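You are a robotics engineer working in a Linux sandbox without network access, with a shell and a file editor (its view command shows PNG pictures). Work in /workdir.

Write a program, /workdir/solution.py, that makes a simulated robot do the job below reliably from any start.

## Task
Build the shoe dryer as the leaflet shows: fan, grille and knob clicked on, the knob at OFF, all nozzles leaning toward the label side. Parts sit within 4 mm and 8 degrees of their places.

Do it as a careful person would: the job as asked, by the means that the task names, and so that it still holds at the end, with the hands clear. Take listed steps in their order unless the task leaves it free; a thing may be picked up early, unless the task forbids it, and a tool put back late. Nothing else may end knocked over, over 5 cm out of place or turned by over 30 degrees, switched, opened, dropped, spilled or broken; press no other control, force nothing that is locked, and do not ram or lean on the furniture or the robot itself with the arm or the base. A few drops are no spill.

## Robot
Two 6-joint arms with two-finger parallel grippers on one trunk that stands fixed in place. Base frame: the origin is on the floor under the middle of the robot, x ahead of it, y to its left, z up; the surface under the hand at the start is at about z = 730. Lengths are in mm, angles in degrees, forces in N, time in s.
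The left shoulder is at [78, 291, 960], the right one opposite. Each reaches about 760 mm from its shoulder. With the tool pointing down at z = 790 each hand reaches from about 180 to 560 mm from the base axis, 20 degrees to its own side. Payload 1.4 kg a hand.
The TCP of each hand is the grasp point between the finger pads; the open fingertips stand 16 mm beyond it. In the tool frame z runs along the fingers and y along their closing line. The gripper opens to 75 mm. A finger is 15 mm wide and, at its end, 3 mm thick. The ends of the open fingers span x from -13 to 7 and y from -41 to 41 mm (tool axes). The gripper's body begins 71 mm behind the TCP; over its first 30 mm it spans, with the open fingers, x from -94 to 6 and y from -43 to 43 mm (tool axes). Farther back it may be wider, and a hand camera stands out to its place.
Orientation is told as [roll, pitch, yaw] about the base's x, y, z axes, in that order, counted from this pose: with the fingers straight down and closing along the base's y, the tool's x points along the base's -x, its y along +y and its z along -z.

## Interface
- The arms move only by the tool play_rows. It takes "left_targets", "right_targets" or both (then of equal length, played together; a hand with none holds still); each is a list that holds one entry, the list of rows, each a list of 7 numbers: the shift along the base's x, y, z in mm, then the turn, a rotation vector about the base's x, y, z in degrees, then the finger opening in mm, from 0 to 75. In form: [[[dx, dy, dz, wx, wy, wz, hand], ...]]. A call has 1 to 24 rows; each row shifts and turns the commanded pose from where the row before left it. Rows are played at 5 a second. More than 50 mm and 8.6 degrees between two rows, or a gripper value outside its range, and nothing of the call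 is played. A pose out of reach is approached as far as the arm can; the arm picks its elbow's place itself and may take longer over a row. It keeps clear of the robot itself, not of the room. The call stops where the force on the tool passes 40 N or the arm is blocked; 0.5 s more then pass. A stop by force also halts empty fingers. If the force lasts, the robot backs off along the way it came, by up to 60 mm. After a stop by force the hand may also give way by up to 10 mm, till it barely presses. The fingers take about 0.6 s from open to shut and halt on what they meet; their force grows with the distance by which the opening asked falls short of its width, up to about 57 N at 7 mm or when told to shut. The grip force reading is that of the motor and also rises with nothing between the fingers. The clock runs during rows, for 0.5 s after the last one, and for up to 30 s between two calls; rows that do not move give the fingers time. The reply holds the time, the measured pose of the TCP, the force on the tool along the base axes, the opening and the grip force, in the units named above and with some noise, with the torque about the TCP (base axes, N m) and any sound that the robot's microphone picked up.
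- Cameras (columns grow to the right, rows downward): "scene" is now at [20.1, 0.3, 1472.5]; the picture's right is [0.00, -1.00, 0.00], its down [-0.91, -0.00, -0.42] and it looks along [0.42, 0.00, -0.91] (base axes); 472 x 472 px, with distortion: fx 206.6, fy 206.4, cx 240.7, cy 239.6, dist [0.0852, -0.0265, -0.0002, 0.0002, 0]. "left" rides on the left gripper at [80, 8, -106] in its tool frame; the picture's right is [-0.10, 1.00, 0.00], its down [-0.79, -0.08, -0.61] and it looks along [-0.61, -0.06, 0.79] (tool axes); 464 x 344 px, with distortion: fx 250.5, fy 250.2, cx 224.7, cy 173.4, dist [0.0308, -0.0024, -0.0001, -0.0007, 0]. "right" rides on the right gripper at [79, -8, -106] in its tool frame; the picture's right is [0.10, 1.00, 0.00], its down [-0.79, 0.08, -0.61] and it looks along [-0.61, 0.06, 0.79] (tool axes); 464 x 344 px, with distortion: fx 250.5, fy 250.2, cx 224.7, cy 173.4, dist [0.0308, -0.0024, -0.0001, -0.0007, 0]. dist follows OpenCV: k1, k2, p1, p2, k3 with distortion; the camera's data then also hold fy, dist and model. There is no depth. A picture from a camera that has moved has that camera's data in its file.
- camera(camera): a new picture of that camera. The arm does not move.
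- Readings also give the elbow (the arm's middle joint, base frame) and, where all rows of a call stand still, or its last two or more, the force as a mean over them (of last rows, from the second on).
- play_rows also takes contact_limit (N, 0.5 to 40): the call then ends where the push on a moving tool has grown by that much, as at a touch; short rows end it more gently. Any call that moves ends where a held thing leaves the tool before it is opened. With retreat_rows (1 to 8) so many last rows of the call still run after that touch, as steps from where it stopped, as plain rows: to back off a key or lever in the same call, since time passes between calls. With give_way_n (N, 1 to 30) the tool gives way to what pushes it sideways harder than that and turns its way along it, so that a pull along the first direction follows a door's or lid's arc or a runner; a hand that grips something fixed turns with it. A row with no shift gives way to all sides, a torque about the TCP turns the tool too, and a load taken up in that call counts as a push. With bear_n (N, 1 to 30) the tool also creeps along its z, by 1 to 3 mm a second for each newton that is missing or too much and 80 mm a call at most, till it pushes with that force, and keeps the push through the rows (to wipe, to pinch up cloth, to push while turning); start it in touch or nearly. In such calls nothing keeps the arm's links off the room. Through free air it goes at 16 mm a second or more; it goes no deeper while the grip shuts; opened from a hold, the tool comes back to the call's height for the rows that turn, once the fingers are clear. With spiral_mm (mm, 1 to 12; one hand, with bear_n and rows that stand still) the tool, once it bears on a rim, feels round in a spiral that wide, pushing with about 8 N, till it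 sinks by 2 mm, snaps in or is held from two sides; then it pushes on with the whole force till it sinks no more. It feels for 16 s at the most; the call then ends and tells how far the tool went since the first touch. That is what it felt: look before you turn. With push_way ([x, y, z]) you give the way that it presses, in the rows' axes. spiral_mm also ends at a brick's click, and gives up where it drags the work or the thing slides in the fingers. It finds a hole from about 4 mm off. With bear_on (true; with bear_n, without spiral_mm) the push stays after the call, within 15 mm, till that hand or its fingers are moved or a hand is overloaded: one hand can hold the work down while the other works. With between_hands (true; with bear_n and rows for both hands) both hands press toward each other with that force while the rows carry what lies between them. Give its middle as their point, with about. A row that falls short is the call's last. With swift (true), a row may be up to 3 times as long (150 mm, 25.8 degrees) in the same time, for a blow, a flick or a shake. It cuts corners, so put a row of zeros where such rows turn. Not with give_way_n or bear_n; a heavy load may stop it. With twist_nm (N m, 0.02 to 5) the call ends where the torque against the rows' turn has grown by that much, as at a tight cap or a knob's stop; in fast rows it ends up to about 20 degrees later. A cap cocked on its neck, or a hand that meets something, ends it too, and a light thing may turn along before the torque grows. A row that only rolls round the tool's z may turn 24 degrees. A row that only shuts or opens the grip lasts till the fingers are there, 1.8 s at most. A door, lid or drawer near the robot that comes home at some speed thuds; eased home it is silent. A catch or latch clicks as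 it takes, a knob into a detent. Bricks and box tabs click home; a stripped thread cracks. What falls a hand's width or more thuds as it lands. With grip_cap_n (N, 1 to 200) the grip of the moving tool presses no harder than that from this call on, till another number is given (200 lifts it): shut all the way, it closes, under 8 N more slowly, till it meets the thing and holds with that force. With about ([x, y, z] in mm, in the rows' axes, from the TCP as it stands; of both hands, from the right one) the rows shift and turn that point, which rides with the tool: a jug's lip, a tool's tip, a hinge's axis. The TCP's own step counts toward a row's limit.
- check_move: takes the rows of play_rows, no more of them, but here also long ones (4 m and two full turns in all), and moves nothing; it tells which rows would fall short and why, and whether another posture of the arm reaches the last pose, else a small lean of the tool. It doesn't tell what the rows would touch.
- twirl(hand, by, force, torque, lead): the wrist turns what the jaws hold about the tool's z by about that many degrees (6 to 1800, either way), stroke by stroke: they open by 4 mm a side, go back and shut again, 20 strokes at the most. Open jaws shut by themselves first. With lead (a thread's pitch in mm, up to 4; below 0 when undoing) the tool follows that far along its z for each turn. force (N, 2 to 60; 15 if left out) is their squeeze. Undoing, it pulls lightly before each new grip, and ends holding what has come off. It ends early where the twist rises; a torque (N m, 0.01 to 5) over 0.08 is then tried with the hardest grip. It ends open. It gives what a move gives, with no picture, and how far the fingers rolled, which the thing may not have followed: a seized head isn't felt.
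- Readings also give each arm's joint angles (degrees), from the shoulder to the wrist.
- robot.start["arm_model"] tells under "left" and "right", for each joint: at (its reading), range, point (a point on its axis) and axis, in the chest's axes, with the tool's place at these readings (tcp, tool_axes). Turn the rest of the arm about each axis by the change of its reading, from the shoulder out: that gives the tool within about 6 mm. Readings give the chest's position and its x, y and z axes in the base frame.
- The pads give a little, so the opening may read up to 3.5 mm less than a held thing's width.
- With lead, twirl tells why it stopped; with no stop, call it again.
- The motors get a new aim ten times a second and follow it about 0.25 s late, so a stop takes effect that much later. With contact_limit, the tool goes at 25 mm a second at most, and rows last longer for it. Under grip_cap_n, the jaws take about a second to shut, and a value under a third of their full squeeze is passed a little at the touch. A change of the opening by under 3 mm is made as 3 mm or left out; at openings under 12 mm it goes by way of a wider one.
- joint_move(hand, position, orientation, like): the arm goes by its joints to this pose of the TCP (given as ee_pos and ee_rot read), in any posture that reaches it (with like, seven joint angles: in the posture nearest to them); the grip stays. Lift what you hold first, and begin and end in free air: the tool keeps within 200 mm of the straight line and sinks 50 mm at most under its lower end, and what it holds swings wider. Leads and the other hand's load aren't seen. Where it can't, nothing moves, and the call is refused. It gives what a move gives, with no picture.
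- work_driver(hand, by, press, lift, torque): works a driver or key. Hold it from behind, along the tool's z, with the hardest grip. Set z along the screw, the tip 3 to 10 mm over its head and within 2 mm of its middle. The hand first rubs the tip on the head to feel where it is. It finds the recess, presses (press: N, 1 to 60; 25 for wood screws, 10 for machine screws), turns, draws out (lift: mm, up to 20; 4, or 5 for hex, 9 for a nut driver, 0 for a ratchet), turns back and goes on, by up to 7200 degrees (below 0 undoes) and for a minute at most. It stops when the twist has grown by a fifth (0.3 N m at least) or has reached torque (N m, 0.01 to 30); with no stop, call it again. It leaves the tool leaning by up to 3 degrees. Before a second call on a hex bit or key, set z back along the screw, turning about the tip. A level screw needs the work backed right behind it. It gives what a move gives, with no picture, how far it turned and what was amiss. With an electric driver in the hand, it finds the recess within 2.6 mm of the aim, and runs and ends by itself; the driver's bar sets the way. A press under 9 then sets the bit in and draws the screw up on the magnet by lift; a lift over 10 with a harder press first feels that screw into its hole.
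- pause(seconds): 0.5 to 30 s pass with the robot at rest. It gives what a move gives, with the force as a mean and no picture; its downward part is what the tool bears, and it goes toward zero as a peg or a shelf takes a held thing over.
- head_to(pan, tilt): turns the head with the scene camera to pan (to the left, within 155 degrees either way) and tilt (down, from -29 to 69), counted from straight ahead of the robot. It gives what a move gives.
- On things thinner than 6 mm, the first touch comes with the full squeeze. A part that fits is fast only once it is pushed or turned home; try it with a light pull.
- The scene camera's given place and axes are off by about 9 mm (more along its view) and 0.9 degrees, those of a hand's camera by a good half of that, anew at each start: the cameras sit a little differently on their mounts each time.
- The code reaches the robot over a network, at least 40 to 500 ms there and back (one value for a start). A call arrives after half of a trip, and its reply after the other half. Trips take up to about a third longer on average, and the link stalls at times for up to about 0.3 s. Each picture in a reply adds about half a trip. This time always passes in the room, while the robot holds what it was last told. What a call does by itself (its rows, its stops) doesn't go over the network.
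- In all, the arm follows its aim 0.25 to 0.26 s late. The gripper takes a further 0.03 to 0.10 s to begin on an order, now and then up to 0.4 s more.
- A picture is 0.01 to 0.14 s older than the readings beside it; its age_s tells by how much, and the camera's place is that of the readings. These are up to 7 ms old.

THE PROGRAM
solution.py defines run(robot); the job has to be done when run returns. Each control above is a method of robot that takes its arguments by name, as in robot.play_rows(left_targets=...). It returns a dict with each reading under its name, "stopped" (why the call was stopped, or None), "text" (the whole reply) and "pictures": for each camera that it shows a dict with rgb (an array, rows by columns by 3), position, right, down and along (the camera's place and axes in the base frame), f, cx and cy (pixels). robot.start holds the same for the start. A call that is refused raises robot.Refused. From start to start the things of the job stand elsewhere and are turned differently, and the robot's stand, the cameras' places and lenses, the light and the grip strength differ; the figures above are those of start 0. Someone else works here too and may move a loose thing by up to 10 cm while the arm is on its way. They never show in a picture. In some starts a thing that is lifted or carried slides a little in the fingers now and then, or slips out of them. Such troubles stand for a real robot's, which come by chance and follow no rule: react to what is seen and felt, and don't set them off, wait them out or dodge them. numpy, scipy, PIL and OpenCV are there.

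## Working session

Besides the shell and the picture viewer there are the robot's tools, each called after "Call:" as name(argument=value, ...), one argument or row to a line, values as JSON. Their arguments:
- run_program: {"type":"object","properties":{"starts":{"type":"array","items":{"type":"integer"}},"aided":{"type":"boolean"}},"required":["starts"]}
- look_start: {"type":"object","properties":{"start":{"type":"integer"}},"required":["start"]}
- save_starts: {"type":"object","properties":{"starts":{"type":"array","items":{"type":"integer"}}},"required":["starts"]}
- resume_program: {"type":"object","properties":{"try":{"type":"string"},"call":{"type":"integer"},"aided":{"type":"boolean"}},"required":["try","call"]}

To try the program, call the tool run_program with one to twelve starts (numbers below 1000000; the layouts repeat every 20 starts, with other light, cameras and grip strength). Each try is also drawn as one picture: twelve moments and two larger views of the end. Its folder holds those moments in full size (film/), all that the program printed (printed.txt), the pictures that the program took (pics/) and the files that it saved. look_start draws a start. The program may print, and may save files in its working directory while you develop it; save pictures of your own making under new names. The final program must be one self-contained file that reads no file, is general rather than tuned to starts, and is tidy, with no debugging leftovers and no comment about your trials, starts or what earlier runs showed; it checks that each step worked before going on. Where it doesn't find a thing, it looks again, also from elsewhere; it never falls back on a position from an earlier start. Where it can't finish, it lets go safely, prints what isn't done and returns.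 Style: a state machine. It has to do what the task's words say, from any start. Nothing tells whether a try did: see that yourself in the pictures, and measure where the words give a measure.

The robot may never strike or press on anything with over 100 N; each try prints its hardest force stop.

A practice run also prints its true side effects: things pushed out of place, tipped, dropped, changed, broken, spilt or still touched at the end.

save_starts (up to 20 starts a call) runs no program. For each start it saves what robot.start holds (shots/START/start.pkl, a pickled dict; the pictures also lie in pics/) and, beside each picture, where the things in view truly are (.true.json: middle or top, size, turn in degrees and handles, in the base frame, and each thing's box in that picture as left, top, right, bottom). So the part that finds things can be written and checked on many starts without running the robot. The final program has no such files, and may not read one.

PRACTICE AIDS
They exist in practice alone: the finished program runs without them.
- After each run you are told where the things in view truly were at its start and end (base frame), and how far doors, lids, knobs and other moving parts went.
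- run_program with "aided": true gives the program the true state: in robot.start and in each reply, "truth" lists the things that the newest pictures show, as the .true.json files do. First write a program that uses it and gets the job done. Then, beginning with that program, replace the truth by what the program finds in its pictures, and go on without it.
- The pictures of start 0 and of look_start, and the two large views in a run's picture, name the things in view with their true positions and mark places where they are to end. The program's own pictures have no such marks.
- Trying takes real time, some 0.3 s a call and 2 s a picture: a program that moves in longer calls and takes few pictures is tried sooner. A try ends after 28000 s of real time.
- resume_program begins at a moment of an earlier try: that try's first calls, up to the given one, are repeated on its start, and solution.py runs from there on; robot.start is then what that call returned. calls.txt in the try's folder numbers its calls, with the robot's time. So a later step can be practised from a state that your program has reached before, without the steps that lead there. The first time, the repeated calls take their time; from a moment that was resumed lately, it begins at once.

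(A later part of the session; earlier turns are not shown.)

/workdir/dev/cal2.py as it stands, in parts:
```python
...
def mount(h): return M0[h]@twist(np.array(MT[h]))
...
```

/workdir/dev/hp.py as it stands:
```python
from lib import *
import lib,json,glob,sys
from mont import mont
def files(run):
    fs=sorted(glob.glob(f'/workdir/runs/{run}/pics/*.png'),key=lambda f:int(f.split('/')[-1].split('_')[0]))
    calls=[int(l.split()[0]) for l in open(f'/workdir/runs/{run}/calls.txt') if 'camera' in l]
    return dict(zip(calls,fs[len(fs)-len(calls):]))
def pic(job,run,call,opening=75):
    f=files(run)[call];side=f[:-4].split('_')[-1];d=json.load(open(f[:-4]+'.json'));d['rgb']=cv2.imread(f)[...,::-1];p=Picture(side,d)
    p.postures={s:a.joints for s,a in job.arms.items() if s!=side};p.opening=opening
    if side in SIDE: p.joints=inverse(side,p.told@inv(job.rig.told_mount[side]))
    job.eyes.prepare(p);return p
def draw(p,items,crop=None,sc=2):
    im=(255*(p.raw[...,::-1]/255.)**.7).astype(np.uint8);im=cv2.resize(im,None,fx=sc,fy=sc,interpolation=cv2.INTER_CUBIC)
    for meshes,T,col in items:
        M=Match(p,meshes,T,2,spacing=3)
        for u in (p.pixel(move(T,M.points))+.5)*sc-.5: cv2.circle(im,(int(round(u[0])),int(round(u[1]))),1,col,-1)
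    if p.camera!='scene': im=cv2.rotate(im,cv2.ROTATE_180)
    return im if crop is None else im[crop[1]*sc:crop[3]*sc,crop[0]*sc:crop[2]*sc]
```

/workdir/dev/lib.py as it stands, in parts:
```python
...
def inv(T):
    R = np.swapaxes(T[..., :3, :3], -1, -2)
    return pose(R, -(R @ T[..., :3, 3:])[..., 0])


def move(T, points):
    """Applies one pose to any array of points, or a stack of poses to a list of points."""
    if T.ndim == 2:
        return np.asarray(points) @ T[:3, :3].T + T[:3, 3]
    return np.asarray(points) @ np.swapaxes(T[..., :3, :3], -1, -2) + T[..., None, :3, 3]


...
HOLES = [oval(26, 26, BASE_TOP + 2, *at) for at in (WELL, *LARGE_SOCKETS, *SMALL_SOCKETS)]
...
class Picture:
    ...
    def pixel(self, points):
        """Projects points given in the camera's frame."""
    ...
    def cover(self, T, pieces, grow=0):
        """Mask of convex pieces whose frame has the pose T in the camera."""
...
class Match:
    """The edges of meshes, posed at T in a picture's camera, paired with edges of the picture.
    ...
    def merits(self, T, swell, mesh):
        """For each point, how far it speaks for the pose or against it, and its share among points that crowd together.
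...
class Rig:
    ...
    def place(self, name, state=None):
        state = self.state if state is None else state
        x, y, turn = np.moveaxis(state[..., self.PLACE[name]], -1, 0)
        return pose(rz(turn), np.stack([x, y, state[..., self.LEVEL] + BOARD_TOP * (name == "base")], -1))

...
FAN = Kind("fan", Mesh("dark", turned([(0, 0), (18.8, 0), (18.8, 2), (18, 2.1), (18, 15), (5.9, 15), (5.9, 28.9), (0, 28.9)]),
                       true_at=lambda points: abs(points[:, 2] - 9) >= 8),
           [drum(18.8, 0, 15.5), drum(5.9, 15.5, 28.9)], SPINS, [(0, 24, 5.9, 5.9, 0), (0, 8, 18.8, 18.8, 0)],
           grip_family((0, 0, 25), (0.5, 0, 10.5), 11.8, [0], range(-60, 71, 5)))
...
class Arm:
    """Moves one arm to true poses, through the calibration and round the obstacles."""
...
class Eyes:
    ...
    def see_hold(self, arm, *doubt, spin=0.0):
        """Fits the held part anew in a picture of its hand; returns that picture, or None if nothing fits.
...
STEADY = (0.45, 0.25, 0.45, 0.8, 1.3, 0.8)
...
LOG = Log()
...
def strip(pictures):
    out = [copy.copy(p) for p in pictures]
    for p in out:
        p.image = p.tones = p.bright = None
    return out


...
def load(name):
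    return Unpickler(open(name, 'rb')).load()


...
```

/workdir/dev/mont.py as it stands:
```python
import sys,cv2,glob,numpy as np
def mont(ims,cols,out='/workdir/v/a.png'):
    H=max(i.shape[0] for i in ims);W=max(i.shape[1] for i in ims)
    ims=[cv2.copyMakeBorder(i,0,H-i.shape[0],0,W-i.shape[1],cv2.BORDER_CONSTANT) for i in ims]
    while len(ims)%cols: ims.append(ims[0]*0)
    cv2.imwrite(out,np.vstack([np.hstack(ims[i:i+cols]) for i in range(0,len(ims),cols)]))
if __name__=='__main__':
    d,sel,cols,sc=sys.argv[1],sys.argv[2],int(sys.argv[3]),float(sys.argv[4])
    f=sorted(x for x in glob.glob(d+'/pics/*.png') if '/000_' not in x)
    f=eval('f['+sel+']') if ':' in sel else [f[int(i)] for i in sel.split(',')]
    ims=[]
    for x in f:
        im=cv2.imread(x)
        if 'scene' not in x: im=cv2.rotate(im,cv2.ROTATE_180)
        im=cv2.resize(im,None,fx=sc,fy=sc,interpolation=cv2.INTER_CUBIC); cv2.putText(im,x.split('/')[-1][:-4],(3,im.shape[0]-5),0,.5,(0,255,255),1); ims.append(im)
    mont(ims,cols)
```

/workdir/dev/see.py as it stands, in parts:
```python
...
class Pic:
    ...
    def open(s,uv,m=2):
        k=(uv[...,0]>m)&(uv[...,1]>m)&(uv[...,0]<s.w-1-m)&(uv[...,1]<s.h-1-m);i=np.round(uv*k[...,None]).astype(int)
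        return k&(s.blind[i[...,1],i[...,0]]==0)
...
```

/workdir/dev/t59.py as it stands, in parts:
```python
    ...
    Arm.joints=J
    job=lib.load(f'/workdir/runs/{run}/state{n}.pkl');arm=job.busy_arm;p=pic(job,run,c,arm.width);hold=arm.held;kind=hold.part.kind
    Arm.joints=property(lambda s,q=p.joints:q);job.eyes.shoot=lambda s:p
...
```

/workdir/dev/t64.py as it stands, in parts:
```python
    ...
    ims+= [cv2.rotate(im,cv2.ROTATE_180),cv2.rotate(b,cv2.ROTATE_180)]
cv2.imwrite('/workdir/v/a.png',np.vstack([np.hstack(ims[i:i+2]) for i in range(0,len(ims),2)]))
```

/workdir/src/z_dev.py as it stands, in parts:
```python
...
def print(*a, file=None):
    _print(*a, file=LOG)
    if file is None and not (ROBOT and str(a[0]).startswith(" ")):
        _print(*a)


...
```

```bash
cd /workdir && cat src/f_parts.py && cat src/b_mesh.py
```

```text
# ---------------------------------------------------------------- the parts
# A part's frame lies in the middle of its underside, with z up as when it is fitted.

PICK_GAP = 18.0
NARROW_GAP = 10.0
RELEASE_GAP = 6.0
FULL_SQUEEZE = 200.0
SPINS = pose(rz(np.arange(0, 360, 15)))


class Grips(collections.namedtuple("Grips", "tools widths gaps squeezes costs")):
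    """Tool poses in a part's frame, each with the part's width, how much wider the fingers open, their force and a cost."""

    def only(self, which):
        return Grips(*(column[which] for column in self))

    def joined(self, *others):
        return Grips(*map(np.concatenate, zip(self, *others)))


def grip_family(centre, pad, width, headings, leans, cost=0.0, weight=1.0):
    """Grips that put a point between the pads on a centre, as rows for Grips.

    At heading 0 the fingers close along the part's y; the lean turns the tool about that line.
    """
    return [(pose(rz(turn) @ ry(-lean) @ TOOL_DOWN, centre) @ pose(p=-np.array(pad)), width, PICK_GAP, FULL_SQUEEZE,
             cost + weight * (lean / 60) ** 2) for turn in headings for lean in leans]


def thinned(points, gap):
    """Indices of a subset of the points that leaves none farther than gap from it."""
    chosen, apart = [0], norm(points - points[0])
    while apart.max() > gap:
        chosen.append(apart.argmax())
        apart = np.minimum(apart, norm(points - points[chosen[-1]]))
    return np.array(chosen)


class Kind:
    """A sort of part: its looks, its solid shape, the poses that look alike, and how to grip it.

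    Waists are oval sections, as y, z, the two half axes and the tilt, that can be gripped from any side.
    """

    def __init__(self, name, mesh, stacks, twins, waists, grips, squeeze=FULL_SQUEEZE, marked=False):
        self.name, self.colour, self.meshes, self.squeeze, self.waists = name, mesh.colour, [mesh], squeeze, np.array(waists)
        self.twins = self.alike = twins
        self.hulls = [Hull(np.vstack(rings)) for rings in stacks]
        self.verts = np.vstack([hull.verts for hull in self.hulls])
        self.centre, self.radius, self.height = mesh.centre, mesh.radius, self.verts[:, 2].max()
        cells = box(*(np.arange(low - 9, high + 10, 2) for low, high in zip(self.verts.min(0), self.verts.max(0))))
        depth = self.distance(cells)
        self.mass_centre = cells[depth < 0].mean(0) * (0, 1, 1)
        skin, halo = cells[(depth < -1) & (depth > -3)], cells[(depth > 5) & (depth < 8)]
        self.skin, self.halo = skin[thinned(skin, self.radius / 6)], halo[thinned(halo, 2 + self.radius / 5)]
        self.corners = self.verts[thinned(self.verts, 2.5)]
        self.rests = self._rests()
        if marked:
            grips, self.twins = [(twin @ tool, *rest) for twin in twins for tool, *rest in grips], twins[:1]
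        self.grips = self.usable(Grips(*map(np.array, zip(*grips))))

    def distance(self, points):
        return np.min([hull.distance(points) for hull in self.hulls], 0)

    def usable(self, grips):
        """The grips in which the part is clear of the open gripper, and touches only the pads of the closed one."""
        for share, margin in ((1, 1.5), (0, -2.5)):
            spheres = gripper_spheres(grips.widths + share * grips.gaps)
            gaps = [(self.distance(move(T, s[:, :3])) - s[:, 3]).min() for T, s in zip(grips.tools, spheres)]
            grips = grips.only(np.array(gaps) > margin)
        return grips._replace(squeezes=np.minimum(grips.squeezes, self.squeeze))

    def grips_at(self, T):
        """The usual grips; for a lying part also those across its waists with level fingers."""
        if abs(T[2, 2]) > 0.85 or len(self.twins) >= len(SPINS):
            return self.grips
        turn = heading(T[2, :2])
        turns = [turn, turn + 180] if len(self.twins) == 1 else [turn]
        level = [grip for y, z, a, b, tilt in self.waists if tilt < 20
                 for grip in grip_family((0, y, z), (-1, 0, 8), 2 * norm(rz(turn)[:2, 1] * (a, b)), turns, range(-120, 121, 10), 2.0)]
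        return self.grips.joined(self.usable(Grips(*map(np.array, zip(*level)))))

    def spare_grips(self, count=90000):
        """Grips across the waists from all ways, with the fingers barely open, down to a hold by their very tips.

        An oval gripped askew wants to turn, and one that bulges beyond the fingertips wants to pop out.
        """
        rng = np.random.default_rng(0)
        y, z, a, b, tilt = rng.choice(self.waists, count).T
        ways, depths = unit(rng.normal(size=(count, 3))), rng.uniform(7, 16 + b / 4)
        closing = unit(np.cross(ways, UP)) * rng.choice([-1, 1], (count, 1))
        tools = pose(np.stack([np.cross(closing, ways), closing, ways], -1), -ways * depths[:, None])
        half = norm(closing[:, :2] * np.c_[a, b])
        askew = (a * a - b * b) * abs(closing[:, 0] * closing[:, 1]) / half
        wedge = sum(np.maximum(depths + 2.5 + way * askew - 16, 0) for way in (1, -1)) * half ** 3 / (a * b) ** 2
        grips = Grips(rng.choice(self.twins, count) @ pose(rx(tilt), np.c_[0 * y, y, z]) @ tools, 2 * half, np.full(count, NARROW_GAP),
                      np.where(wedge > 0.1, 20, FULL_SQUEEZE), 2.5 + 14 * wedge + 10 * askew / half + tilt / 25)
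        return grips.only((wedge < 0.85) & (askew < 0.3 * half))

    def _rests(self):
        """Poses in which the part stays put on level ground at z = 0, with its mass over the origin."""
        verts = self.verts - self.mass_centre
        faces, downs = ConvexHull(verts).equations, [-UP]
        for face in faces[np.argsort(-faces[:, 3])]:
            lowest = (faces[faces[:, :3] @ face[:3] > 0.94, 3] < face[3] + 0.01).all()
            nudged = (turn_onto(UP, face[:3]) @ SPINS[:, :3, :3] @ ry(8))[..., 2]
            steady = lowest and (nudged @ verts.T).max(1).min() > -face[3] - 0.7
            if steady and (self.twins[:, :3, :3] @ face[:3] @ np.transpose(downs)).max() < 0.85:
                downs.append(unit(face[:3] * (abs(face[:3]) > 0.09)))
        turns = np.array([turn_onto(down, -UP) for down in downs])
        rests = pose(turns, -turns @ self.mass_centre)
        return shifted(rests, -move(rests, self.verts)[..., 2].min(1)[:, None] * UP)

    def rests_like(self, up):
        """The rests; those of a round part rolled so that a given side of it is up.

        A round part that is far from upright gets one more, tipped so little that it falls flat. So does
        a nozzle on its back, which no grip can stand up: set on its mouth, it tips onto its belly.
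        """
        if len(self.alike) < len(SPINS):
            return np.array([*self.rests, self._tipped(rx(120))]) if len(self.alike) == 1 and up[1] + up[2] < -0.4 else self.rests
        rests = np.array([*self.rests, self._tipped(ry(40))] if up[2] < 0.6 else self.rests)
        return rests @ pose(rz(heading(rests[:, 2]) - heading(up)))

    def _tipped(self, R):
        return pose(R, -(R @ self.mass_centre) * LEVEL - (self.verts @ R[2]).min() * UP)

    def nearest_rest(self, T):
        """The pose near T in which the part would rest on level ground, and the angle to it."""
        downs = (self.rests[:, None] @ inv(self.alike))[..., 2, :3].reshape(-1, 3) @ T[:3, :3].T
        nearest = downs[downs[:, 2].argmax()]
        R = turn_onto(nearest, UP) @ T[:3, :3]
        return pose(R, move(T, self.centre) - R @ self.centre), angle_between(nearest, UP)

    def same(self, poses, T, shift, turn):
        """Which poses look like T, within a shift and a turn."""
        traces = np.einsum("...ij,nij->...n", poses[..., :3, :3], (T @ self.alike)[:, :3, :3]).max(-1)
        apart = norm(poses[..., :3, :3] @ self.centre + poses[..., :3, 3] - move(T, self.centre))
        return (apart < shift) & (traces > 1 + 2 * np.cos(np.radians(turn)))

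    def nearest_twin(self, T, like):
        """Of the poses that count as T, the one turned most like another."""
        twins = T @ self.twins
        return twins[np.einsum("nij,ij->n", twins[:, :3, :3], like[:3, :3]).argmax()]

    def spun_like(self, T, like, always=False):
        """A round part's pose, spun about its axis to be most like another; a marked part only on demand."""
        if len(self.alike if always else self.twins) < len(SPINS):
            return T
        R = T[:3, :3].T @ like[:3, :3]
        return T @ pose(rz(np.degrees(np.arctan2(R[1, 0] - R[0, 1], R[0, 0] + R[1, 1]))))


def with_flips(twins, height):
    return np.concatenate([twins, twins @ pose(rx(180), height * UP)])


def drum(radius, low, high):
    return [oval(radius, radius, z, count=24) for z in (low, high)]


def tube_kind(name, a, b, height):
    profile = [(2.35, 0), (1.8, 0), (0, 2.3), (0, height - 2.3), (1.8, height), (2.35, height), (2.35, 0)]
    mesh = Mesh("dark", loft([oval(a - inset, b - inset, z) for inset, z in profile]))
    waists = [(0, z, a, b, 0) for z in np.arange(height - 16, 38, -17)]
    grips = [grip for _, z, *_ in waists for turn, width, cost in ((0, 2 * b, 0), (90, 2 * a, 0.2))
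             for grip in grip_family((0, 0, z), (-1, 0, 8), width, [turn], range(-90, 91, 10), cost)]
    return Kind(name, mesh, [[oval(a, b, 0), oval(a, b, height)]], with_flips(pose(rz([0, 180])), height), waists, grips)


def nozzle_kind(name, spigot, sections):
    """Sections, from the shoulder to the mouth, are ovals given as y, z, the two half axes and the tilt."""
    rows = CubicSpline(np.arange(len(sections)), sections)(np.linspace(0, len(sections) - 1, 16))
    rings = [oval(spigot[0] - inset, spigot[1] - inset, z, count=28) for inset, z in ((1.85, 0), (0, 3.4), (0, SPIGOT))]
    rings += [oval(a, b, 0, count=28) @ rx(tilt).T + [0, y, z] for y, z, a, b, tilt in rows]
    grips = [grip for (y, z, a, _, _), cost in zip(rows[[2, 5, 7, 8]], (0, 0.2, 1.2, 3))
             for grip in grip_family((0, y, z), (-1, 0, 8), 2 * a, (90, 270), range(-120, 121, 10), cost)]
    y, z, a, b, _ = rows[2]
    grips += grip_family((0, y, z), (-1, 0, 8), 2 * a, (90, 270), range(130, 231, 10), 4.0, weight=0)
    grips += grip_family((0, y, z - 1), (0, 0, 9), 2 * b, (0, 180), range(-110, 111, 10), 1.0)
    stacks = [rings[0:3], rings[3:9], rings[8:13], rings[12:]]
    waists = np.c_[rows[:, :4], heading(np.gradient(rows[:, :2], axis=0)) - 90][2:11:2]
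    ribs = np.vstack([ring[5:10] for ring in rings[8:15]])
    mesh = Mesh("orange", solid(rings), true_at=lambda points: (norm(points[:, None] - ribs) > 4.2).all(1))
    return Kind(name, mesh, stacks, np.eye(4)[None], waists, grips)


SPIGOT = 14.0
LEANS = range(-60, 71, 10)
FAN = Kind("fan", Mesh("dark", turned([(0, 0), (18.8, 0), (18.8, 2), (18, 2.1), (18, 15), (5.9, 15), (5.9, 28.9), (0, 28.9)]),
                       true_at=lambda points: abs(points[:, 2] - 9) >= 8),
           [drum(18.8, 0, 15.5), drum(5.9, 15.5, 28.9)], SPINS, [(0, 24, 5.9, 5.9, 0), (0, 8, 18.8, 18.8, 0)],
           grip_family((0, 0, 25), (0.5, 0, 10.5), 11.8, [0], range(-60, 71, 5)))
FILTER = Kind("filter", Mesh("blue", turned([(0, 0), (21.4, 0), (22.4, 2.5), (22.4, 12.5), (21.4, 15), (0, 15)])),
              [drum(22.4, 0, 15)], with_flips(SPINS, 15), [(0, 9, 22.4, 22.4, 0)],
              grip_family((0, 0, 13.5), (0.5, 0, 11), 44.8, [0], LEANS), squeeze=8)
GRILLE = Kind("grille", Mesh("dark", turned([(0, 17), (26, 17), (26, 0), (28.6, 0), (28.6, 19), (0, 19)])),
              [drum(28.6, 0, 19)], SPINS, [(0, 11, 28.6, 28.6, 0)], grip_family((0, 0, 12), (0, 0, 9), 57, [0], LEANS))
KNOB = Kind("knob", Mesh("dark", turned([(0, 0), (13.3, 0), (13.3, 11), (12.9, 16.9), (0, 16.9)])),
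            [drum(13.3, 0, 16.9)], SPINS, [(0, 10, 13.3, 13.3, 0)], grip_family((0, 0, 12), (0.5, 0, 10), 26.6, [0], LEANS), marked=True)
SHORT_TUBE = tube_kind("short tube", 17.0, 13.45, 75)
LONG_TUBE = tube_kind("long tube", 21.9, 16.9, 130)
SMALL_NOZZLE = nozzle_kind("small nozzle", (13.3, 9.85), [
    (0, SPIGOT, 17.0, 13.5, 0), (-0.25, 25.95, 17.08, 13.45, 12.3), (-4.17, 36.35, 16.64, 11.38, 16.1),
    (-13.9, 46.73, 15.97, 9.23, 37.0), (-23.5, 54.2, 14.07, 6.63, 50.8), (-32.06, 59.92, 8.3, 2.79, 55.6)])
LARGE_NOZZLE = nozzle_kind("large nozzle", (18.3, 13.35), [
    (0, SPIGOT, 22.03, 17.03, 0), (-1.27, 30.7, 21.97, 16.27, 12.8), (-8.33, 43.96, 21.38, 13.58, 20.7),
    (-20.64, 56.49, 20.68, 11.18, 43.4), (-34.36, 67.32, 18.53, 8.48, 49.2), (-48.0, 76.91, 10.88, 3.43, 55.1)])
KINDS = (LONG_TUBE, SHORT_TUBE, GRILLE, FAN, KNOB, LARGE_NOZZLE, SMALL_NOZZLE, FILTER)


class Seat:
    """Where a part belongs, as a pose in the base's frame.

    From its depth over that pose the part is hemmed in. At each of the catches it meets a rim if it
    is off the line; below the height called inside it has found its way in.
    """

    def __init__(self, kind, place, height, depth, catches=None, under=None):
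        self.kind, self.T, self.under = kind, pose(p=(*place, height)), under
        self.depth, self.catches = depth, catches or [depth]
        self.inside = max(self.catches[-1] / 2, self.catches[-1] - 5)
        self.clicks = kind in (FAN, KNOB, GRILLE)
        self.part, self.setbacks = None, 0
        self.pressed = self.clicked = self.askew = False

    def nearest(self, T):
        """Of the poses that count as seated, the one turned most like T."""
        return self.kind.spun_like(self.kind.nearest_twin(self.T, T), T)

    @property
    def ready(self):
        return self.under is None or self.under.part is not None


def leaflet_steps():
    """The seats, grouped into the leaflet's steps."""
    fan = Seat(FAN, WELL, 29.5, WELL_RIM - 29.5, [32.0, 13.5])
    pad = Seat(FILTER, WELL, BASE_TOP, 4.8, under=fan)
    caps = [Seat(KNOB, KNOB_SHAFT, BASE_TOP, 10), Seat(GRILLE, WELL, BASE_TOP, 15.5, [4.8], pad)]
    short, long = ([Seat(kind, place, BASE_TOP - SOCKET_DEPTH, SOCKET_DEPTH) for place in places]
                   for kind, places in ((SHORT_TUBE, SMALL_SOCKETS), (LONG_TUBE, LARGE_SOCKETS)))
    small, large = ([Seat(kind, tube.T[:2, 3], tube.T[2, 3] + tube.kind.height - SPIGOT, SPIGOT, under=tube) for tube in tubes]
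                    for kind, tubes in ((SMALL_NOZZLE, short), (LARGE_NOZZLE, long)))
    return [[fan], [pad], caps, long + short, small, large]


class Part:
    """One part; its pose T is None while it is held or lost. Once fitted, it has a seat and a pose in the base's frame."""

    def __init__(self, kind):
        self.kind, self.T, self.seat, self.fitted, self.last_seen = kind, None, None, None, None

    @property
    def centre(self):
        return move(self.T, self.kind.centre)

    def lose(self):
        if self.seat:
            self.seat.part = None
        self.last_seen, self.T, self.seat, self.fitted = self.centre, None, None, None


class Hold:
    """A part in a hand, with its pose T in the tool's frame and the pose that it had at first."""

    def __init__(self, side, part, T, width, gap):
        self.side, self.part, self.T, self.first, self.width, self.gap = side, part, T, T, width, gap

    def grip(self):
        return Grips(inv(self.T)[None], [self.width], [self.gap], [FULL_SQUEEZE], [0])

    def spheres(self):
        return np.c_[move(self.T, self.part.kind.skin), np.full(len(self.part.kind.skin), 4.0)]
# ---------------------------------------------------------------- meshes


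def oval(a, b, z, x=0.0, y=0.0, count=36):
    t = np.arange(count) * 2 * np.pi / count
    return np.c_[x + a * np.cos(t), y + b * np.sin(t), np.full(count, float(z))]


def rounded(a, b, radius, z, x=0.0, y=0.0, count=7):
    t = np.linspace(0, np.pi / 2, count)
    corners = [np.c_[sx * (a - radius) + radius * np.cos(t + k * np.pi / 2),
                     sy * (b - radius) + radius * np.sin(t + k * np.pi / 2)]
               for k, (sx, sy) in enumerate([(1, 1), (-1, 1), (-1, -1), (1, -1)])]
    return np.c_[np.vstack(corners) + [x, y], np.full(4 * count, float(z))]


def box(xs, ys, zs):
    return np.array(list(itertools.product(xs, ys, zs)), float)


def loft(rings):
    """Triangles between successive rings; they face outward where the rings rise."""
    A, B = np.array(rings[:-1]), np.array(rings[1:])
    A1, B1 = np.roll(A, -1, 1), np.roll(B, -1, 1)
    return np.concatenate([np.stack([A, A1, B1], 2), np.stack([A, B1, B], 2)]).reshape(-1, 3, 3)


def solid(rings):
    first, last = (np.broadcast_to(ring.mean(0), ring.shape) for ring in (rings[0], rings[-1]))
    return loft([first, *rings, last])


def turned(profile):
    return loft([oval(radius, radius, z) for radius, z in profile])


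def plate(outer, holes):
    """A level face between a convex outline and convex holes."""
    points = np.vstack([outer, *holes])
    owner = np.concatenate([np.full(len(ring), i) for i, ring in enumerate([outer, *holes])])
    faces = Delaunay(points[:, :2]).simplices
    low, high = owner[faces].min(1), owner[faces].max(1)
    return points[faces[(low == 0) | (low != high)]]


class Mesh:
    """A triangle surface of one colour, which can tell its visible edges.

    A test may be given for the points at which it is true to the real shape; elsewhere it only sketches it.
    """

    def __init__(self, colour, *patches, true_at=None):
        self.colour, self.true_at = colour, true_at
        tris = np.concatenate(patches)
        normals = np.cross(tris[:, 1] - tris[:, 0], tris[:, 2] - tris[:, 0])
        self.keep = norm(normals) > 1e-7
        self.tris, self.normals = tris[self.keep], unit(normals[self.keep])
        corners = self.tris.reshape(-1, 3)
        _, self.first, faces = np.unique(np.round(corners, 4) + 0.0, axis=0, return_index=True, return_inverse=True)
        self.verts = corners[self.first]
        faces = faces.reshape(-1, 3)
        edges = np.sort(np.stack([faces, np.roll(faces, -1, 1)], 2).reshape(-1, 2), 1)
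        order = np.lexsort(edges.T)
        shared = np.flatnonzero((edges[order][1:] == edges[order][:-1]).all(1))
        shared = shared[np.argsort(order[shared])]
        self.edges = edges[order][shared]
        self.sides = np.c_[order[shared], order[shared + 1]] // 3
        self.sharp = dot(*self.normals[self.sides.T]) < 0.5
        self.centre = (self.verts.min(0) + self.verts.max(0)) / 2
        self.radius = norm(self.verts - self.centre).max()

    def hides(self, eye, points, slack=2.0):
        """Which points lie behind the surface as seen from the eye."""
        rays, to_centre = points - eye, self.centre - eye
        length = norm(rays)
        near = np.flatnonzero(norm(np.cross(rays, to_centre)) < self.radius * length)
        hidden = np.zeros(len(points), bool)
        if len(near):
            tris = self.tris[dot(self.normals, eye - self.tris[:, 0]) > 1e-3] - eye
            dual = np.cross(np.roll(tris, -1, 1), np.roll(tris, -2, 1))
            dual = (dual / dot(dual[:, 0], tris[:, 0])[:, None, None]).astype(np.float32)
            a, b, c = (rays[near].astype(np.float32) @ dual[:, k].T for k in range(3))
            limit = (length / (length - slack))[near, None]
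            hidden[near] = ((np.minimum(np.minimum(a, b), c) >= 0) & (a + b + c > limit)).any(1)
        return hidden

    def outline(self, eye, step):
        """Points on the visible edges, step radians apart; their normals; which are silhouette."""
        front = (dot(self.normals, eye - self.tris[:, 0]) > 0)[self.sides]
        rim = front[:, 0] != front[:, 1]
        chosen = np.flatnonzero(rim | (self.sharp & front.all(1)))
        A, B = self.verts[self.edges[chosen].T]
        across = np.cross(unit(A - eye), unit(B - eye))
        ends = np.cumsum(norm(across))
        marks = np.arange(step / 2, ends[-1], step)
        i = np.searchsorted(ends, marks)
        share = ((ends[i] - marks) / norm(across)[i])[:, None]
        points, normals = A[i] * share + B[i] * (1 - share), unit(across[i])
        normals *= np.sign(dot(normals, self.normals[self.sides[chosen[i]]].sum(1)))[:, None]
        seen = ~self.hides(eye, points + 0.25 * normals)
        self.last = self.edges[chosen[i]][seen], share[seen]  # DEV
        return points[seen], normals[seen], rim[chosen[i]][seen]


class Hull:
    """A convex solid for clearance tests."""

    def __init__(self, points):
        hull = ConvexHull(points)
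        self.verts = hull.points[hull.vertices]
        ways = unit(box(*[(-1, 0, 1)] * 3)[np.arange(27) != 13])
        for normal in hull.equations[:, :3]:
            if (ways @ normal).max() < 0.985:
                ways = np.vstack([ways, normal])
        self.ways = ways.T.astype(np.float32)
        self.extents = (self.verts @ self.ways).max(0).astype(np.float32)

    def distance(self, points):
        return (points.astype(np.float32) @ self.ways - self.extents).max(-1)


def beads(start, end, radius, step):
    """A row of spheres, each as x, y, z and radius."""
    start, end = np.array(start, float), np.array(end, float)
    centres = np.linspace(start, end, int(np.ceil(norm(end - start) / step)) + 1)
    return np.c_[centres, np.full(len(centres), float(radius))]


def bead_sheet(first, last, radius, step):
    """Spheres over the strip between two segments."""
    sides = np.array([first, last], float)
    count = int(np.ceil(norm(sides[1] - sides[0]).max() / step)) + 1
    return np.vstack([beads(a, b, radius, step) for a, b in np.linspace(sides[0], sides[1], count)])
```

```bash
cd /workdir && sed -n 36,100p runs/044_start37/log.txt | cut -c1-170; cat src/z_dev.py | sed -n 1,144p | grep -n "def show" -A25
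```

```text
      creep 25.0 [0. 0. 0.] [0. 0. 0.] 6.7 [-0.7 -0.8 -1.1]
      creep 24.7 [ 1.2 -1.9  0. ] [-0.5 -0.3 -0.1] 0.0 [-0.4 -0.1 -2.4]
      creep 19.3 [ 0.9 -0.8  0. ] [-0.8 -0.7 -0. ] 0.0 [-0.3 -1.6  0.3]
      creep 11.2 [-0.4  1.3  0. ] [ 0.2 -0.6  0.2] 0.0 [ 0.6 -3.  -0.9]
      creep 3.4 [-0.5  0.6  0. ] [ 0.5 -0.5  0.2] 0.0 [ 0.3 -1.4 -0.5]
    hold [(23, 28), (22, 28)] [-0.9 -0.1 -0.8 -0.6 -0.5  0.2] -0.05
172 CARRY 313.4
   carry [(0.8, [('left', [496.0, 55.0, 770.0], 25), ('left', [496.0, 55.0, 770.0], 25)])]
172 INSERT 313.4
    hold [(12, 29), (13, 29), (14, 29)] [-0.1  0.  -0.  -0.2 -0.2  0.1] -0.12
    base [(True, 'base', 272, 0.89, 2.14, 2.8)]
    seen 272 0.9 [-0.   0.1 -0.1 -0.1 -0.1  0. ]
    shot 002 hover
      creep 18.5 [1.4 1.  0. ] [ 0.1  0.2 -0. ] 0.0 [-1.1  0.4  0.4]
      creep 11.8 [0.1 1.  0. ] [ 0.  0. -0.] 0.0 [0.1 0.  0.5]
      creep 4.7 [-0.8  1.   0. ] [ 0.1  0.2 -0.1] 0.0 [ 0.1 -0.1 -0.2]
      order 38.0 [0 0 0] [ 0.5  0.2 37.6] [0.  0.7 0.4] 
      order 36.9 [0 0 0] [-1.3  1.  34.6] [ 0.4 -0.9  1.6] 
      order 36.9 [0 0 0] [-0.6  0.9 34.7] [-2.1  1.2  0.3] 
      order 36.9 [0 0 0] [ 1.  -0.7 34.8] [-2.   1.3 -0.9] 
      order 36.9 [0 0 0] [-0.5 -0.1 33.4] [ 2.5 -0.6  0.9] 
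    seen 301 0.85 [-0.4 -0.3  0.3 -0.1 -0.1 -0.1]
    shot 003 hover
    servo [-0.2  0.3 33. ]
      order 32.5 [0 0 0] [ 0.7  0.2 31.9] [1.3 0.1 0.6] 
      order 28.5 [0 0 0] [ 0.5 -0.5 28.2] [ 0.5 -0.2  0. ] 
      order 24.5 [0 0 0] [ 0.3 -0.6 24.8] [-0.1  0.5  0.7] 
      order 20.5 [0 0 0] [-0.  -0.4 19.9] [ 0.5 -0.2  0.5] 
    seen 312 0.8 [-0.6 -0.8  0.2 -0.1 -0.1 -0.1]
    shot 004 hover
    servo [ 0.3  0.2 20.1]
      order 17.6 [0 0 0] [ 0.4  0.2 17.5] [0.  0.1 0.2] 
      order 14.6 [0 0 0] [ 1.   0.5 15.1] [ 0.1 -0.4  0.8] 
      order 11.6 [0 0 0] [ 0.7  0.8 13. ] [1.7 0.6 0.7] 
      order 8.6 [0 0 0] [ 0.7  0.6 12.9] [ 0.7 -1.2  3.2] 
      order 12.9 [ 0.  0. -3.] [ 0.2  0.5 12.7] [ 1.5 -0.5  2.3] 
      order 12.7 [ 0.  0. -5.] [-0.3  0.6 11.7] [-0.3  0.3  4.3] 
      order 11.7 [ 0.   0.  -1.5] [ 0.2  0.6 13. ] [ 2.8 -2.1  4. ] 
      order 13.0 [ 0.  0. -5.] [-0.9  0.4 12.1] [-0.1  0.2  5.8] 
      order 12.1 [ 0.   0.  -1.5] [ 0.1  0.2 12.9] [ 5.5 -1.5  4.1] 
      stir 1.0 [ 0.8  0.7 12.6] [ 0.8 -0.6  4.6]
      order 12.6 [ 0.  0. -5.] [-0.4  0.1 11.9] [0.3 0.1 6.5] 
      order 11.9 [ 0.   0.  -1.5] [-0.2 -0.5 12.7] [-1.9  0.9  1.9] 
      stir 1.4 [ 1.5  1.1 12.5] [-1.9 -0.4  3. ]
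      order 12.5 [ 0.  0. -5.] [ 0.1  0.2 11.9] [ 0.6 -1.   6.3] 
   try (0, 0) False [ 0.1  0.2 11.9] 5.0
      order 11.9 [-0. -0. -1.] [ 0.7  0.1 12.8] [1.5 0.5 2.7] 
      order 17.8 [0 0 0] [ 0.1 -0.2 15.3] [ 0.4 -0.6 -0.9] 
      order 22.8 [0 0 0] [-0.1 -0.1 18.3] [ 0.   0.4 -1.1] 
      order 27.8 [0 0 0] [-0. -0. 20.] [ 0.1  0.  -1.4] 
      order 32.8 [0 0 0] [ 0.3  0.1 24.5] [-0.9  0.6 -0.9] 
      order 37.8 [0 0 0] [-1.7  1.6 29.7] [-0.7  0.1 -1.8] 
      order 42.8 [0 0 0] [-2.2  1.8 34.4] [ 0.   0.8 -0.8] 
      order 47.8 [0 0 0] [ 0.2  0.3 41.9] [-2.5  1.7  0.1] 
      order 52.8 [0 0 0] [ 0.1 -0.  45.7] [ 2.6 -1.2 -1.5] 
    hold [(-1, 29), (0, 19), (3, 27), (10, 29)] [-4.1 -0.2  4.3  1.8 11.1  2.9] -0.05
    base [(True, 'base', 294, 0.88, 3.2, 1.93)]
    seen 295 0.89 [-0.1 -0.1  0.2 -0.  -0.1 -0. ]
    shot 005 hover
      creep 0.0 [0.  0.1 0. ] [ -5.7 -10.1  -0. ] 0.1 [ 0.   0.1 -0.9]
    hold [(2, 27), (2, 27), (-3, 28), (3, 17)] [-0.2  0.  -0.2 -0.1 -0.1  0.1] -0.01
    shot 006 not held
      creep 220.0 [0. 0. 0.] [0. 0. 0.] 0.0 [-0.4  0.   1.4]
      creep 214.1 [-0.3  0.6  0. ] [0.  0.1 0. ] 0.0 [ 0.2 -0.1  1.1]
      creep 207.2 [ 0.1 -0.3  0. ] [-0.1 -0.  -0.1] 0.0 [ 0.2  0.9 -0.4]
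5:def show(picture, items, label):
6-    sc = 2
7-    im = (255 * (picture.raw[..., ::-1] / 255.) ** .7).astype(np.uint8)
8-    im = cv2.resize(im, None, fx=sc, fy=sc, interpolation=cv2.INTER_CUBIC)
9-    for meshes, T in items:
10-        M = Match(picture, meshes, T, 2, [(m, U) for ms, U in items if ms is not meshes for m in ms[:1]], spacing=4)
11-        uv = (picture.pixel(move(T, M.points)) + .5) * sc - .5
12-        for u, o in zip(uv, (abs(M.miss(T)) < 1) & (M.weight > .15)):
13-            cv2.circle(im, (int(round(u[0])), int(round(u[1]))), 1, (0, 255, 0) if o else (0, 0, 255), -1)
14-    if picture.camera != 'scene':
15-        im = cv2.rotate(im, cv2.ROTATE_180)
16-    label = '%03d %s' % (len(SHOTS), label)
17-    cv2.putText(im, label, (4, 24), 0, .9, (0, 255, 255), 2)
18-    print('    shot', label, file=LOG)
19-    if ROBOT: cv2.imwrite('dbg_%03d.jpg' % len(SHOTS), im)
20-    SHOTS.append(label)
21-
22-
23-import copyreg, pickle, re, os, time
24-np.set_printoptions(precision=2, suppress=True, linewidth=200)
25-
26-
27-def kind_named(name):
28-    return next(k for k in globals().values() if isinstance(k, Kind) and k.name == name)
29-
30-
```

```bash
cd /workdir/dev && cat > t70.py <<'E'
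from hp import *
import pickle
ims=[]
for run,n,calls in (('044_start37',None,None),('044_start26',None,None),('044_start22',None,None)):
    print(run,[l for l in open(f'/workdir/runs/{run}/log.txt') if l[:1].isdigit()][:14])
    print(sorted(files(run))[:45])
E
python3 t70.py; ls ../runs/044_start37 | head -30 | tr '\n' ' '; grep -n "def load" -A22 ../src/z_dev.py
```

```text
044_start37 ['0 CALIBRATE 0.0\n', '67 FIND 119.0\n', '149 CHOOSE 261.9\n', '150 PICK 261.9\n', '172 CARRY 313.4\n', '172 INSERT 313.4\n', '235 RECOVER 398.9\n', '235 FIND 398.9\n', '255 CHOOSE 439.4\n', '256 PICK 439.4\n', '274 CARRY 469.3\n', '274 INSERT 469.3\n', '347 RECOVER 564.2\n', '347 FIND 564.2\n']
[5, 9, 12, 15, 18, 21, 24, 27, 30, 34, 40, 43, 47, 50, 53, 56, 59, 62, 65, 68, 73, 76, 79, 82, 85, 88, 91, 94, 97, 102, 107, 110, 113, 116, 119, 122, 125, 128, 131, 134, 137, 140, 143, 146, 149]
044_start26 ['0 CALIBRATE 0.0\n', '65 FIND 99.6\n', '131 CHOOSE 210.9\n', '132 PICK 210.9\n', '151 CARRY 260.4\n', '151 INSERT 260.4\n', '256 RECOVER 388.4\n', '256 FIND 388.4\n', '286 CHOOSE 444.5\n', '287 PICK 444.5\n', '305 CARRY 471.8\n', '305 INSERT 471.8\n', '352 CHECK 533.0\n', '352 CHOOSE 533.0\n']
[5, 9, 12, 15, 18, 21, 24, 27, 30, 33, 39, 42, 45, 48, 51, 54, 57, 60, 63, 66, 71, 74, 77, 80, 83, 86, 89, 93, 96, 99, 102, 107, 110, 113, 116, 119, 122, 125, 128, 131, 132, 136, 144, 151, 154]
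044_start22 ['0 CALIBRATE 0.0\n', '67 FIND 132.8\n', '138 FIND 277.1\n', '197 CHOOSE 410.9\n', '198 PICK 410.9\n', '217 CARRY 446.9\n', '217 INSERT 446.9\n', '454 RECOVER 802.9\n', '454 FIND 802.9\n', '484 CHOOSE 864.7\n', '485 PICK 864.7\n', '505 CARRY 902.2\n', '505 INSERT 902.2\n', '553 CHECK 973.3\n']
[5, 9, 12, 15, 18, 21, 24, 27, 30, 34, 40, 43, 47, 50, 53, 56, 59, 62, 65, 68, 73, 76, 79, 82, 85, 88, 91, 94, 97, 101, 107, 113, 118, 121, 124, 128, 132, 135, 138, 139, 144, 147, 150, 153, 156]
calls.txt dbg_000.jpg dbg_001.jpg dbg_002.jpg dbg_003.jpg dbg_004.jpg dbg_005.jpg dbg_006.jpg dbg_007.jpg dbg_008.jpg dbg_009.jpg dbg_010.jpg dbg_011.jpg dbg_012.jpg dbg_013.jpg dbg_014.jpg dbg_015.jpg dbg_016.jpg dbg_017.jpg dbg_018.jpg dbg_019.jpg dbg_020.jpg dbg_021.jpg dbg_022.jpg dbg_023.jpg dbg_024.jpg dbg_025.jpg dbg_026.jpg dbg_027.jpg dbg_028.jpg 119:def load(name):
120-    return Unpickler(open(name, 'rb')).load()
121-
122-
123-def resumed(robot):
124-    ROBOT[:] = [robot]
125-    name, *more = open('/workdir/dev/resume.txt').read().split() or ['']
126-    script = open('/workdir/dev/experiment.txt').read().strip()
127-    if script and robot.start['time_s'] == 0:
128-        job = Job(robot)
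129-        while job.state is not State.CHOOSE:
130-            note(job)
131-            job.state = getattr(job, job.state.name.lower())()
132-        exec(open('/workdir/dev/' + script).read(), dict(globals(), job=job))
133-        return True
134-    if name and robot.start['time_s'] > 0:
135-        job = load('/workdir/runs/' + name)
136-        job.refused = robot.Refused
137-        revive(job.pictures, job.eyes.white)
138-        if more:
139-            exec(open('/workdir/dev/' + more[0]).read(), dict(globals(), job=job))
140-        else:
141-            job.run()
```

```bash
cd /workdir/dev && cat > t70.py <<'E'
from hp import *
import pickle
class L:
    def write(s,t): pass
lib.LOG=L()
ims=[]
for run,n,lo,hi in (('044_start37',172,160,235),('044_start26',151,145,256),('044_start22',217,210,454)):
    job=lib.load(f'/workdir/runs/{run}/state{n}.pkl');arm=job.busy_arm
    cs=[c for c in sorted(files(run)) if lo<=c<=hi]
    print(run,cs)
    for c in [cs[k] for k in ((1,2,3,-3,-2,-1) if '22' not in run else (1,2,3,-4,-2,-1))]:
        p=pic(job,run,c,arm.width)
        T=inv(job.rig.mount[arm.side])@arm.held.T
        u=p.pixel(move(T,np.array([[0,0,8.]])))[0].round().astype(int)
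        im=(255*np.clip(p.raw[...,::-1]/200.,0,1)**.55).astype(np.uint8)
        im=cv2.copyMakeBorder(im,80,80,80,80,0)[u[1]+20:u[1]+140,u[0]+20:u[0]+140]
        im=cv2.rotate(cv2.resize(im,None,fx=2.6,fy=2.6,interpolation=cv2.INTER_CUBIC),cv2.ROTATE_180)
        cv2.putText(im,f'{run[-2:]} {c}',(4,20),0,.7,(0,255,255),2);ims.append(im)
cv2.imwrite('/workdir/v/a.png',np.vstack([np.hstack(ims[i:i+6]) for i in range(0,18,6)]))
E
python3 t70.py
```

```text
044_start37 [165, 172, 175, 184, 189, 213, 215]
044_start26 [151, 154, 162, 164, 166, 176, 180, 186, 192, 198, 234]
044_start22 [211, 217, 220, 226, 232, 237, 244, 275, 280, 282, 286, 292, 322, 331, 333, 343, 369, 381, 387, 392, 399, 401, 403, 405, 407, 430, 432]
```

View /workdir/v/a.png

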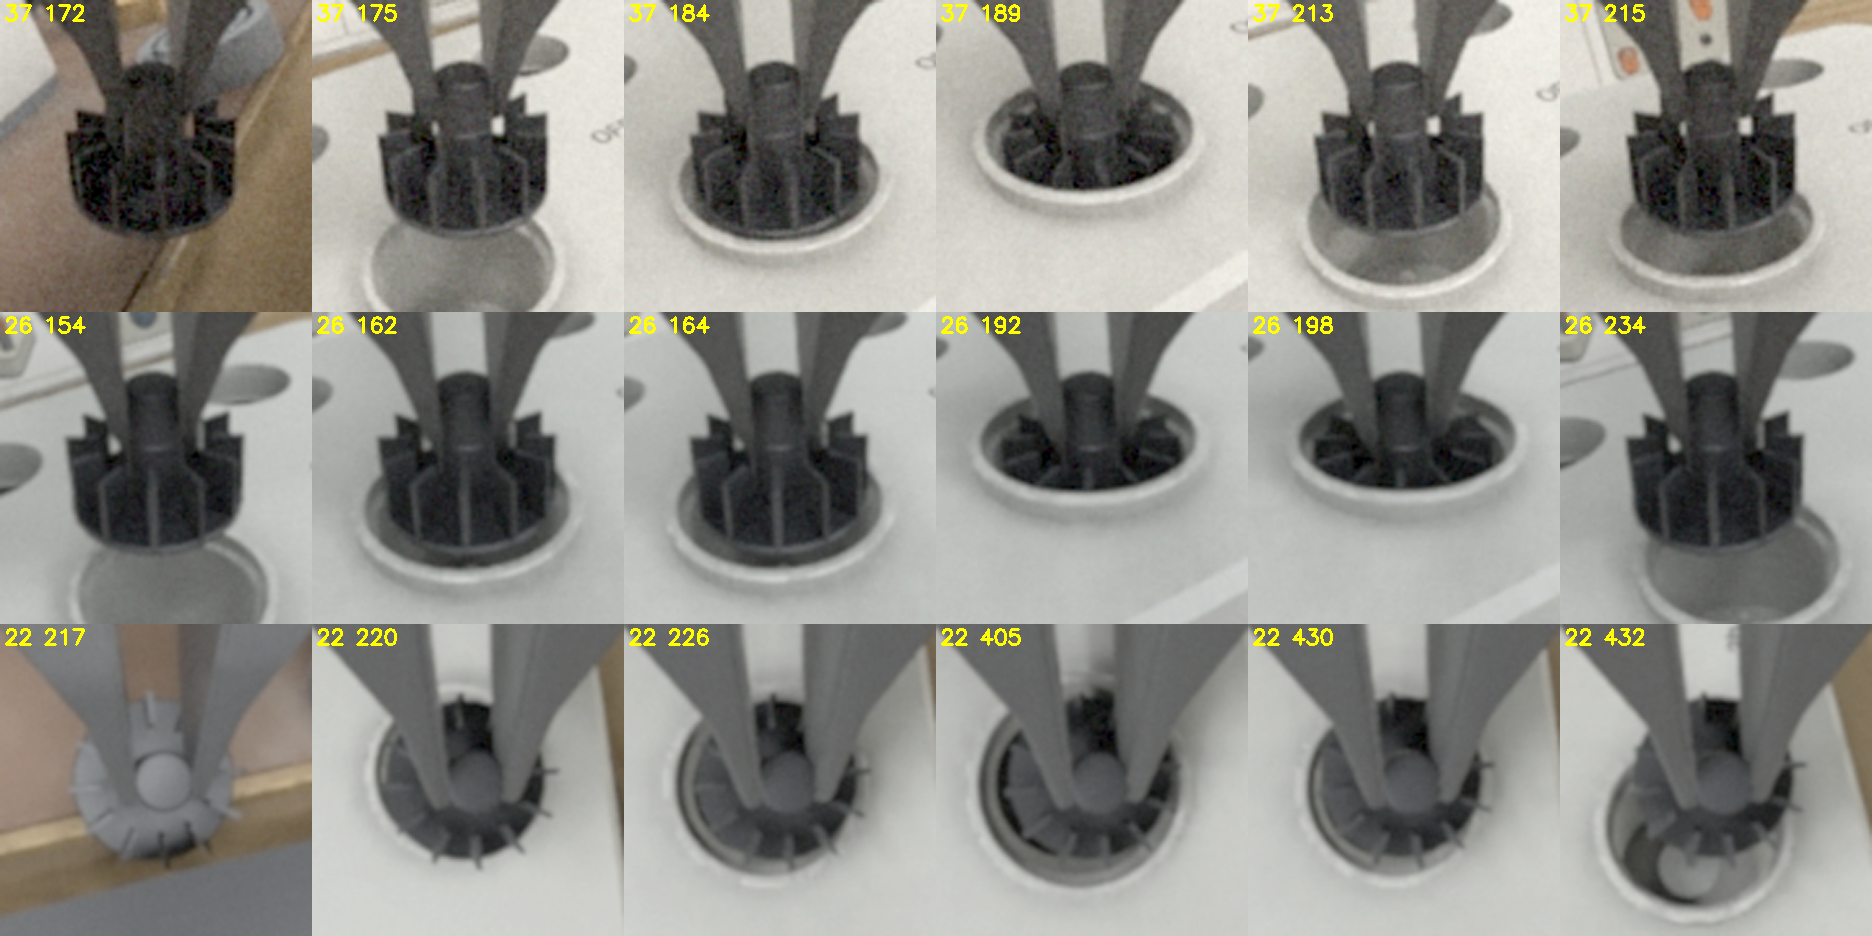

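```bash
cd /workdir/dev && cat > t71.py <<'E'
from hp import *
import pickle
class L:
    def write(s,t):
        if t.strip(): s.t=getattr(s,'t','')+t+' '
lib.LOG=L()
J=Arm.joints
ims=[]
for run,n,cs in (('044_start37',172,(172,175,213,215)),('044_start26',151,(151,154,234,234)),('044_start22',217,(217,220,282,430))):
    for c in cs:
        Arm.joints=J
        job=lib.load(f'/workdir/runs/{run}/state{n}.pkl');arm=job.busy_arm;hold=arm.held
        p=pic(job,run,c,arm.width)
        Arm.joints=property(lambda s,q=p.joints:q);job.eyes.shoot=lambda s:p
        back=inv(job.rig.mount[arm.side]);lib.LOG.t=''
        H=hold.T;r=job.eyes.see_hold(arm,*STEADY);print(run,c,lib.LOG.t)
        T=back@hold.T
        own=p.cover(back@H,[h.verts for h in FAN.hulls],grow=4)
        p.blind=p.blind|(p.cover(inv(p.T)@job.rig.place("base"),HOLES,grow=2)>own)
        M=Match(p,FAN.meshes,T,2)
        me,sh=M.merits(T,0,FAN.meshes[0])
        u=p.pixel(move(T,np.array([[0,0,8.]])))[0].round().astype(int)
        im=(255*np.clip(p.raw[...,::-1]/200.,0,1)**.55).astype(np.uint8)
        sc=4.5
        im=cv2.copyMakeBorder(im,80,80,80,80,0)[u[1]+30:u[1]+130,u[0]+30:u[0]+130]
        im=cv2.resize(im,None,fx=sc,fy=sc,interpolation=cv2.INTER_CUBIC)
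        for q,m,w,f in zip(p.pixel(move(T,M.points)),me,M.weight,M.found):
            a=((q-u+50+.5)*sc-.5).round().astype(int);b=((f-u+50+.5)*sc-.5).round().astype(int)
            cv2.circle(im,tuple(map(int,a)),2,(0,255,0) if m>0.3 else (0,0,255) if w>.15 else (255,0,0),-1)
            if m<=0.3 and w>.15: cv2.line(im,tuple(map(int,a)),tuple(map(int,b)),(0,255,255),1)
        im=cv2.rotate(im,cv2.ROTATE_180)
        cv2.putText(im,f'{run[-2:]} {c}',(4,20),0,.7,(0,255,255),2);ims.append(im)
cv2.imwrite('/workdir/v/a.png',np.vstack([np.hstack(ims[i:i+4]) for i in range(0,12,4)]))
E
python3 t71.py
```

```text
044_start37 172     hold [(22, 28), (22, 28)] [-0.  -0.  -0.  -0.1 -0.   0. ] -0.04 
044_start37 175     hold [(13, 29), (13, 29), (14, 28)] [-0.1  0.  -0.  -0.2 -0.2  0.1] -0.11 
044_start37 213     hold [(-1, 28), (1, 18), (3, 28), (8, 28)] [-4.2  0.1  4.5 -0.7  8.6 -3.1] -0.05 
044_start37 215     hold [(-2, 30), (1, 18), (-3, 28), (2, 29)] [-0.2  0.  -0.2 -0.1 -0.1  0. ] -0.04     shot 000 not held 
044_start26 151     hold [(15, 30), (16, 30), (17, 30)] [-0.  0. -0.  0.  0.  0.] -0.02 
044_start26 154     hold [(7, 30), (7, 30), (6, 30), (8, 29)] [ 0.  -0.   0.1  0.2 -0.  -0. ] -0.05 
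044_start26 234     hold [(-3, 30), (-2, 15), (-3, 30), (-1, 29)] [ 0.  -0.1  0.1  0.2 -0.  -0. ] -0.03     shot 001 not held 
044_start26 234     hold [(-3, 30), (-2, 15), (-3, 30), (-1, 29)] [ 0.  -0.1  0.1  0.2 -0.  -0. ] -0.03     shot 002 not held 
044_start22 217     hold [(12, 40), (12, 37), (17, 37), (18, 39)] [-0.1  0.   0.3 -0.  -0.2  0. ] -0.09 
044_start22 220     hold [(19, 46), (19, 46), (21, 45)] [-0.5  0.1  0.8 -0.5  0.1 -0.2] -0.06 
044_start22 282     hold [(2, 46), (2, 46), (2, 44), (10, 73)] [-0.4  0.   0.4 -0.2 -0.3 -0.1] -0.08     shot 003 not held 
044_start22 430     hold [(3, 45), (3, 45), (4, 54), (8, 75)] [-0.3  0.   0.  -0.2 -0.8 -0.1] -0.02     shot 004 not held 
```

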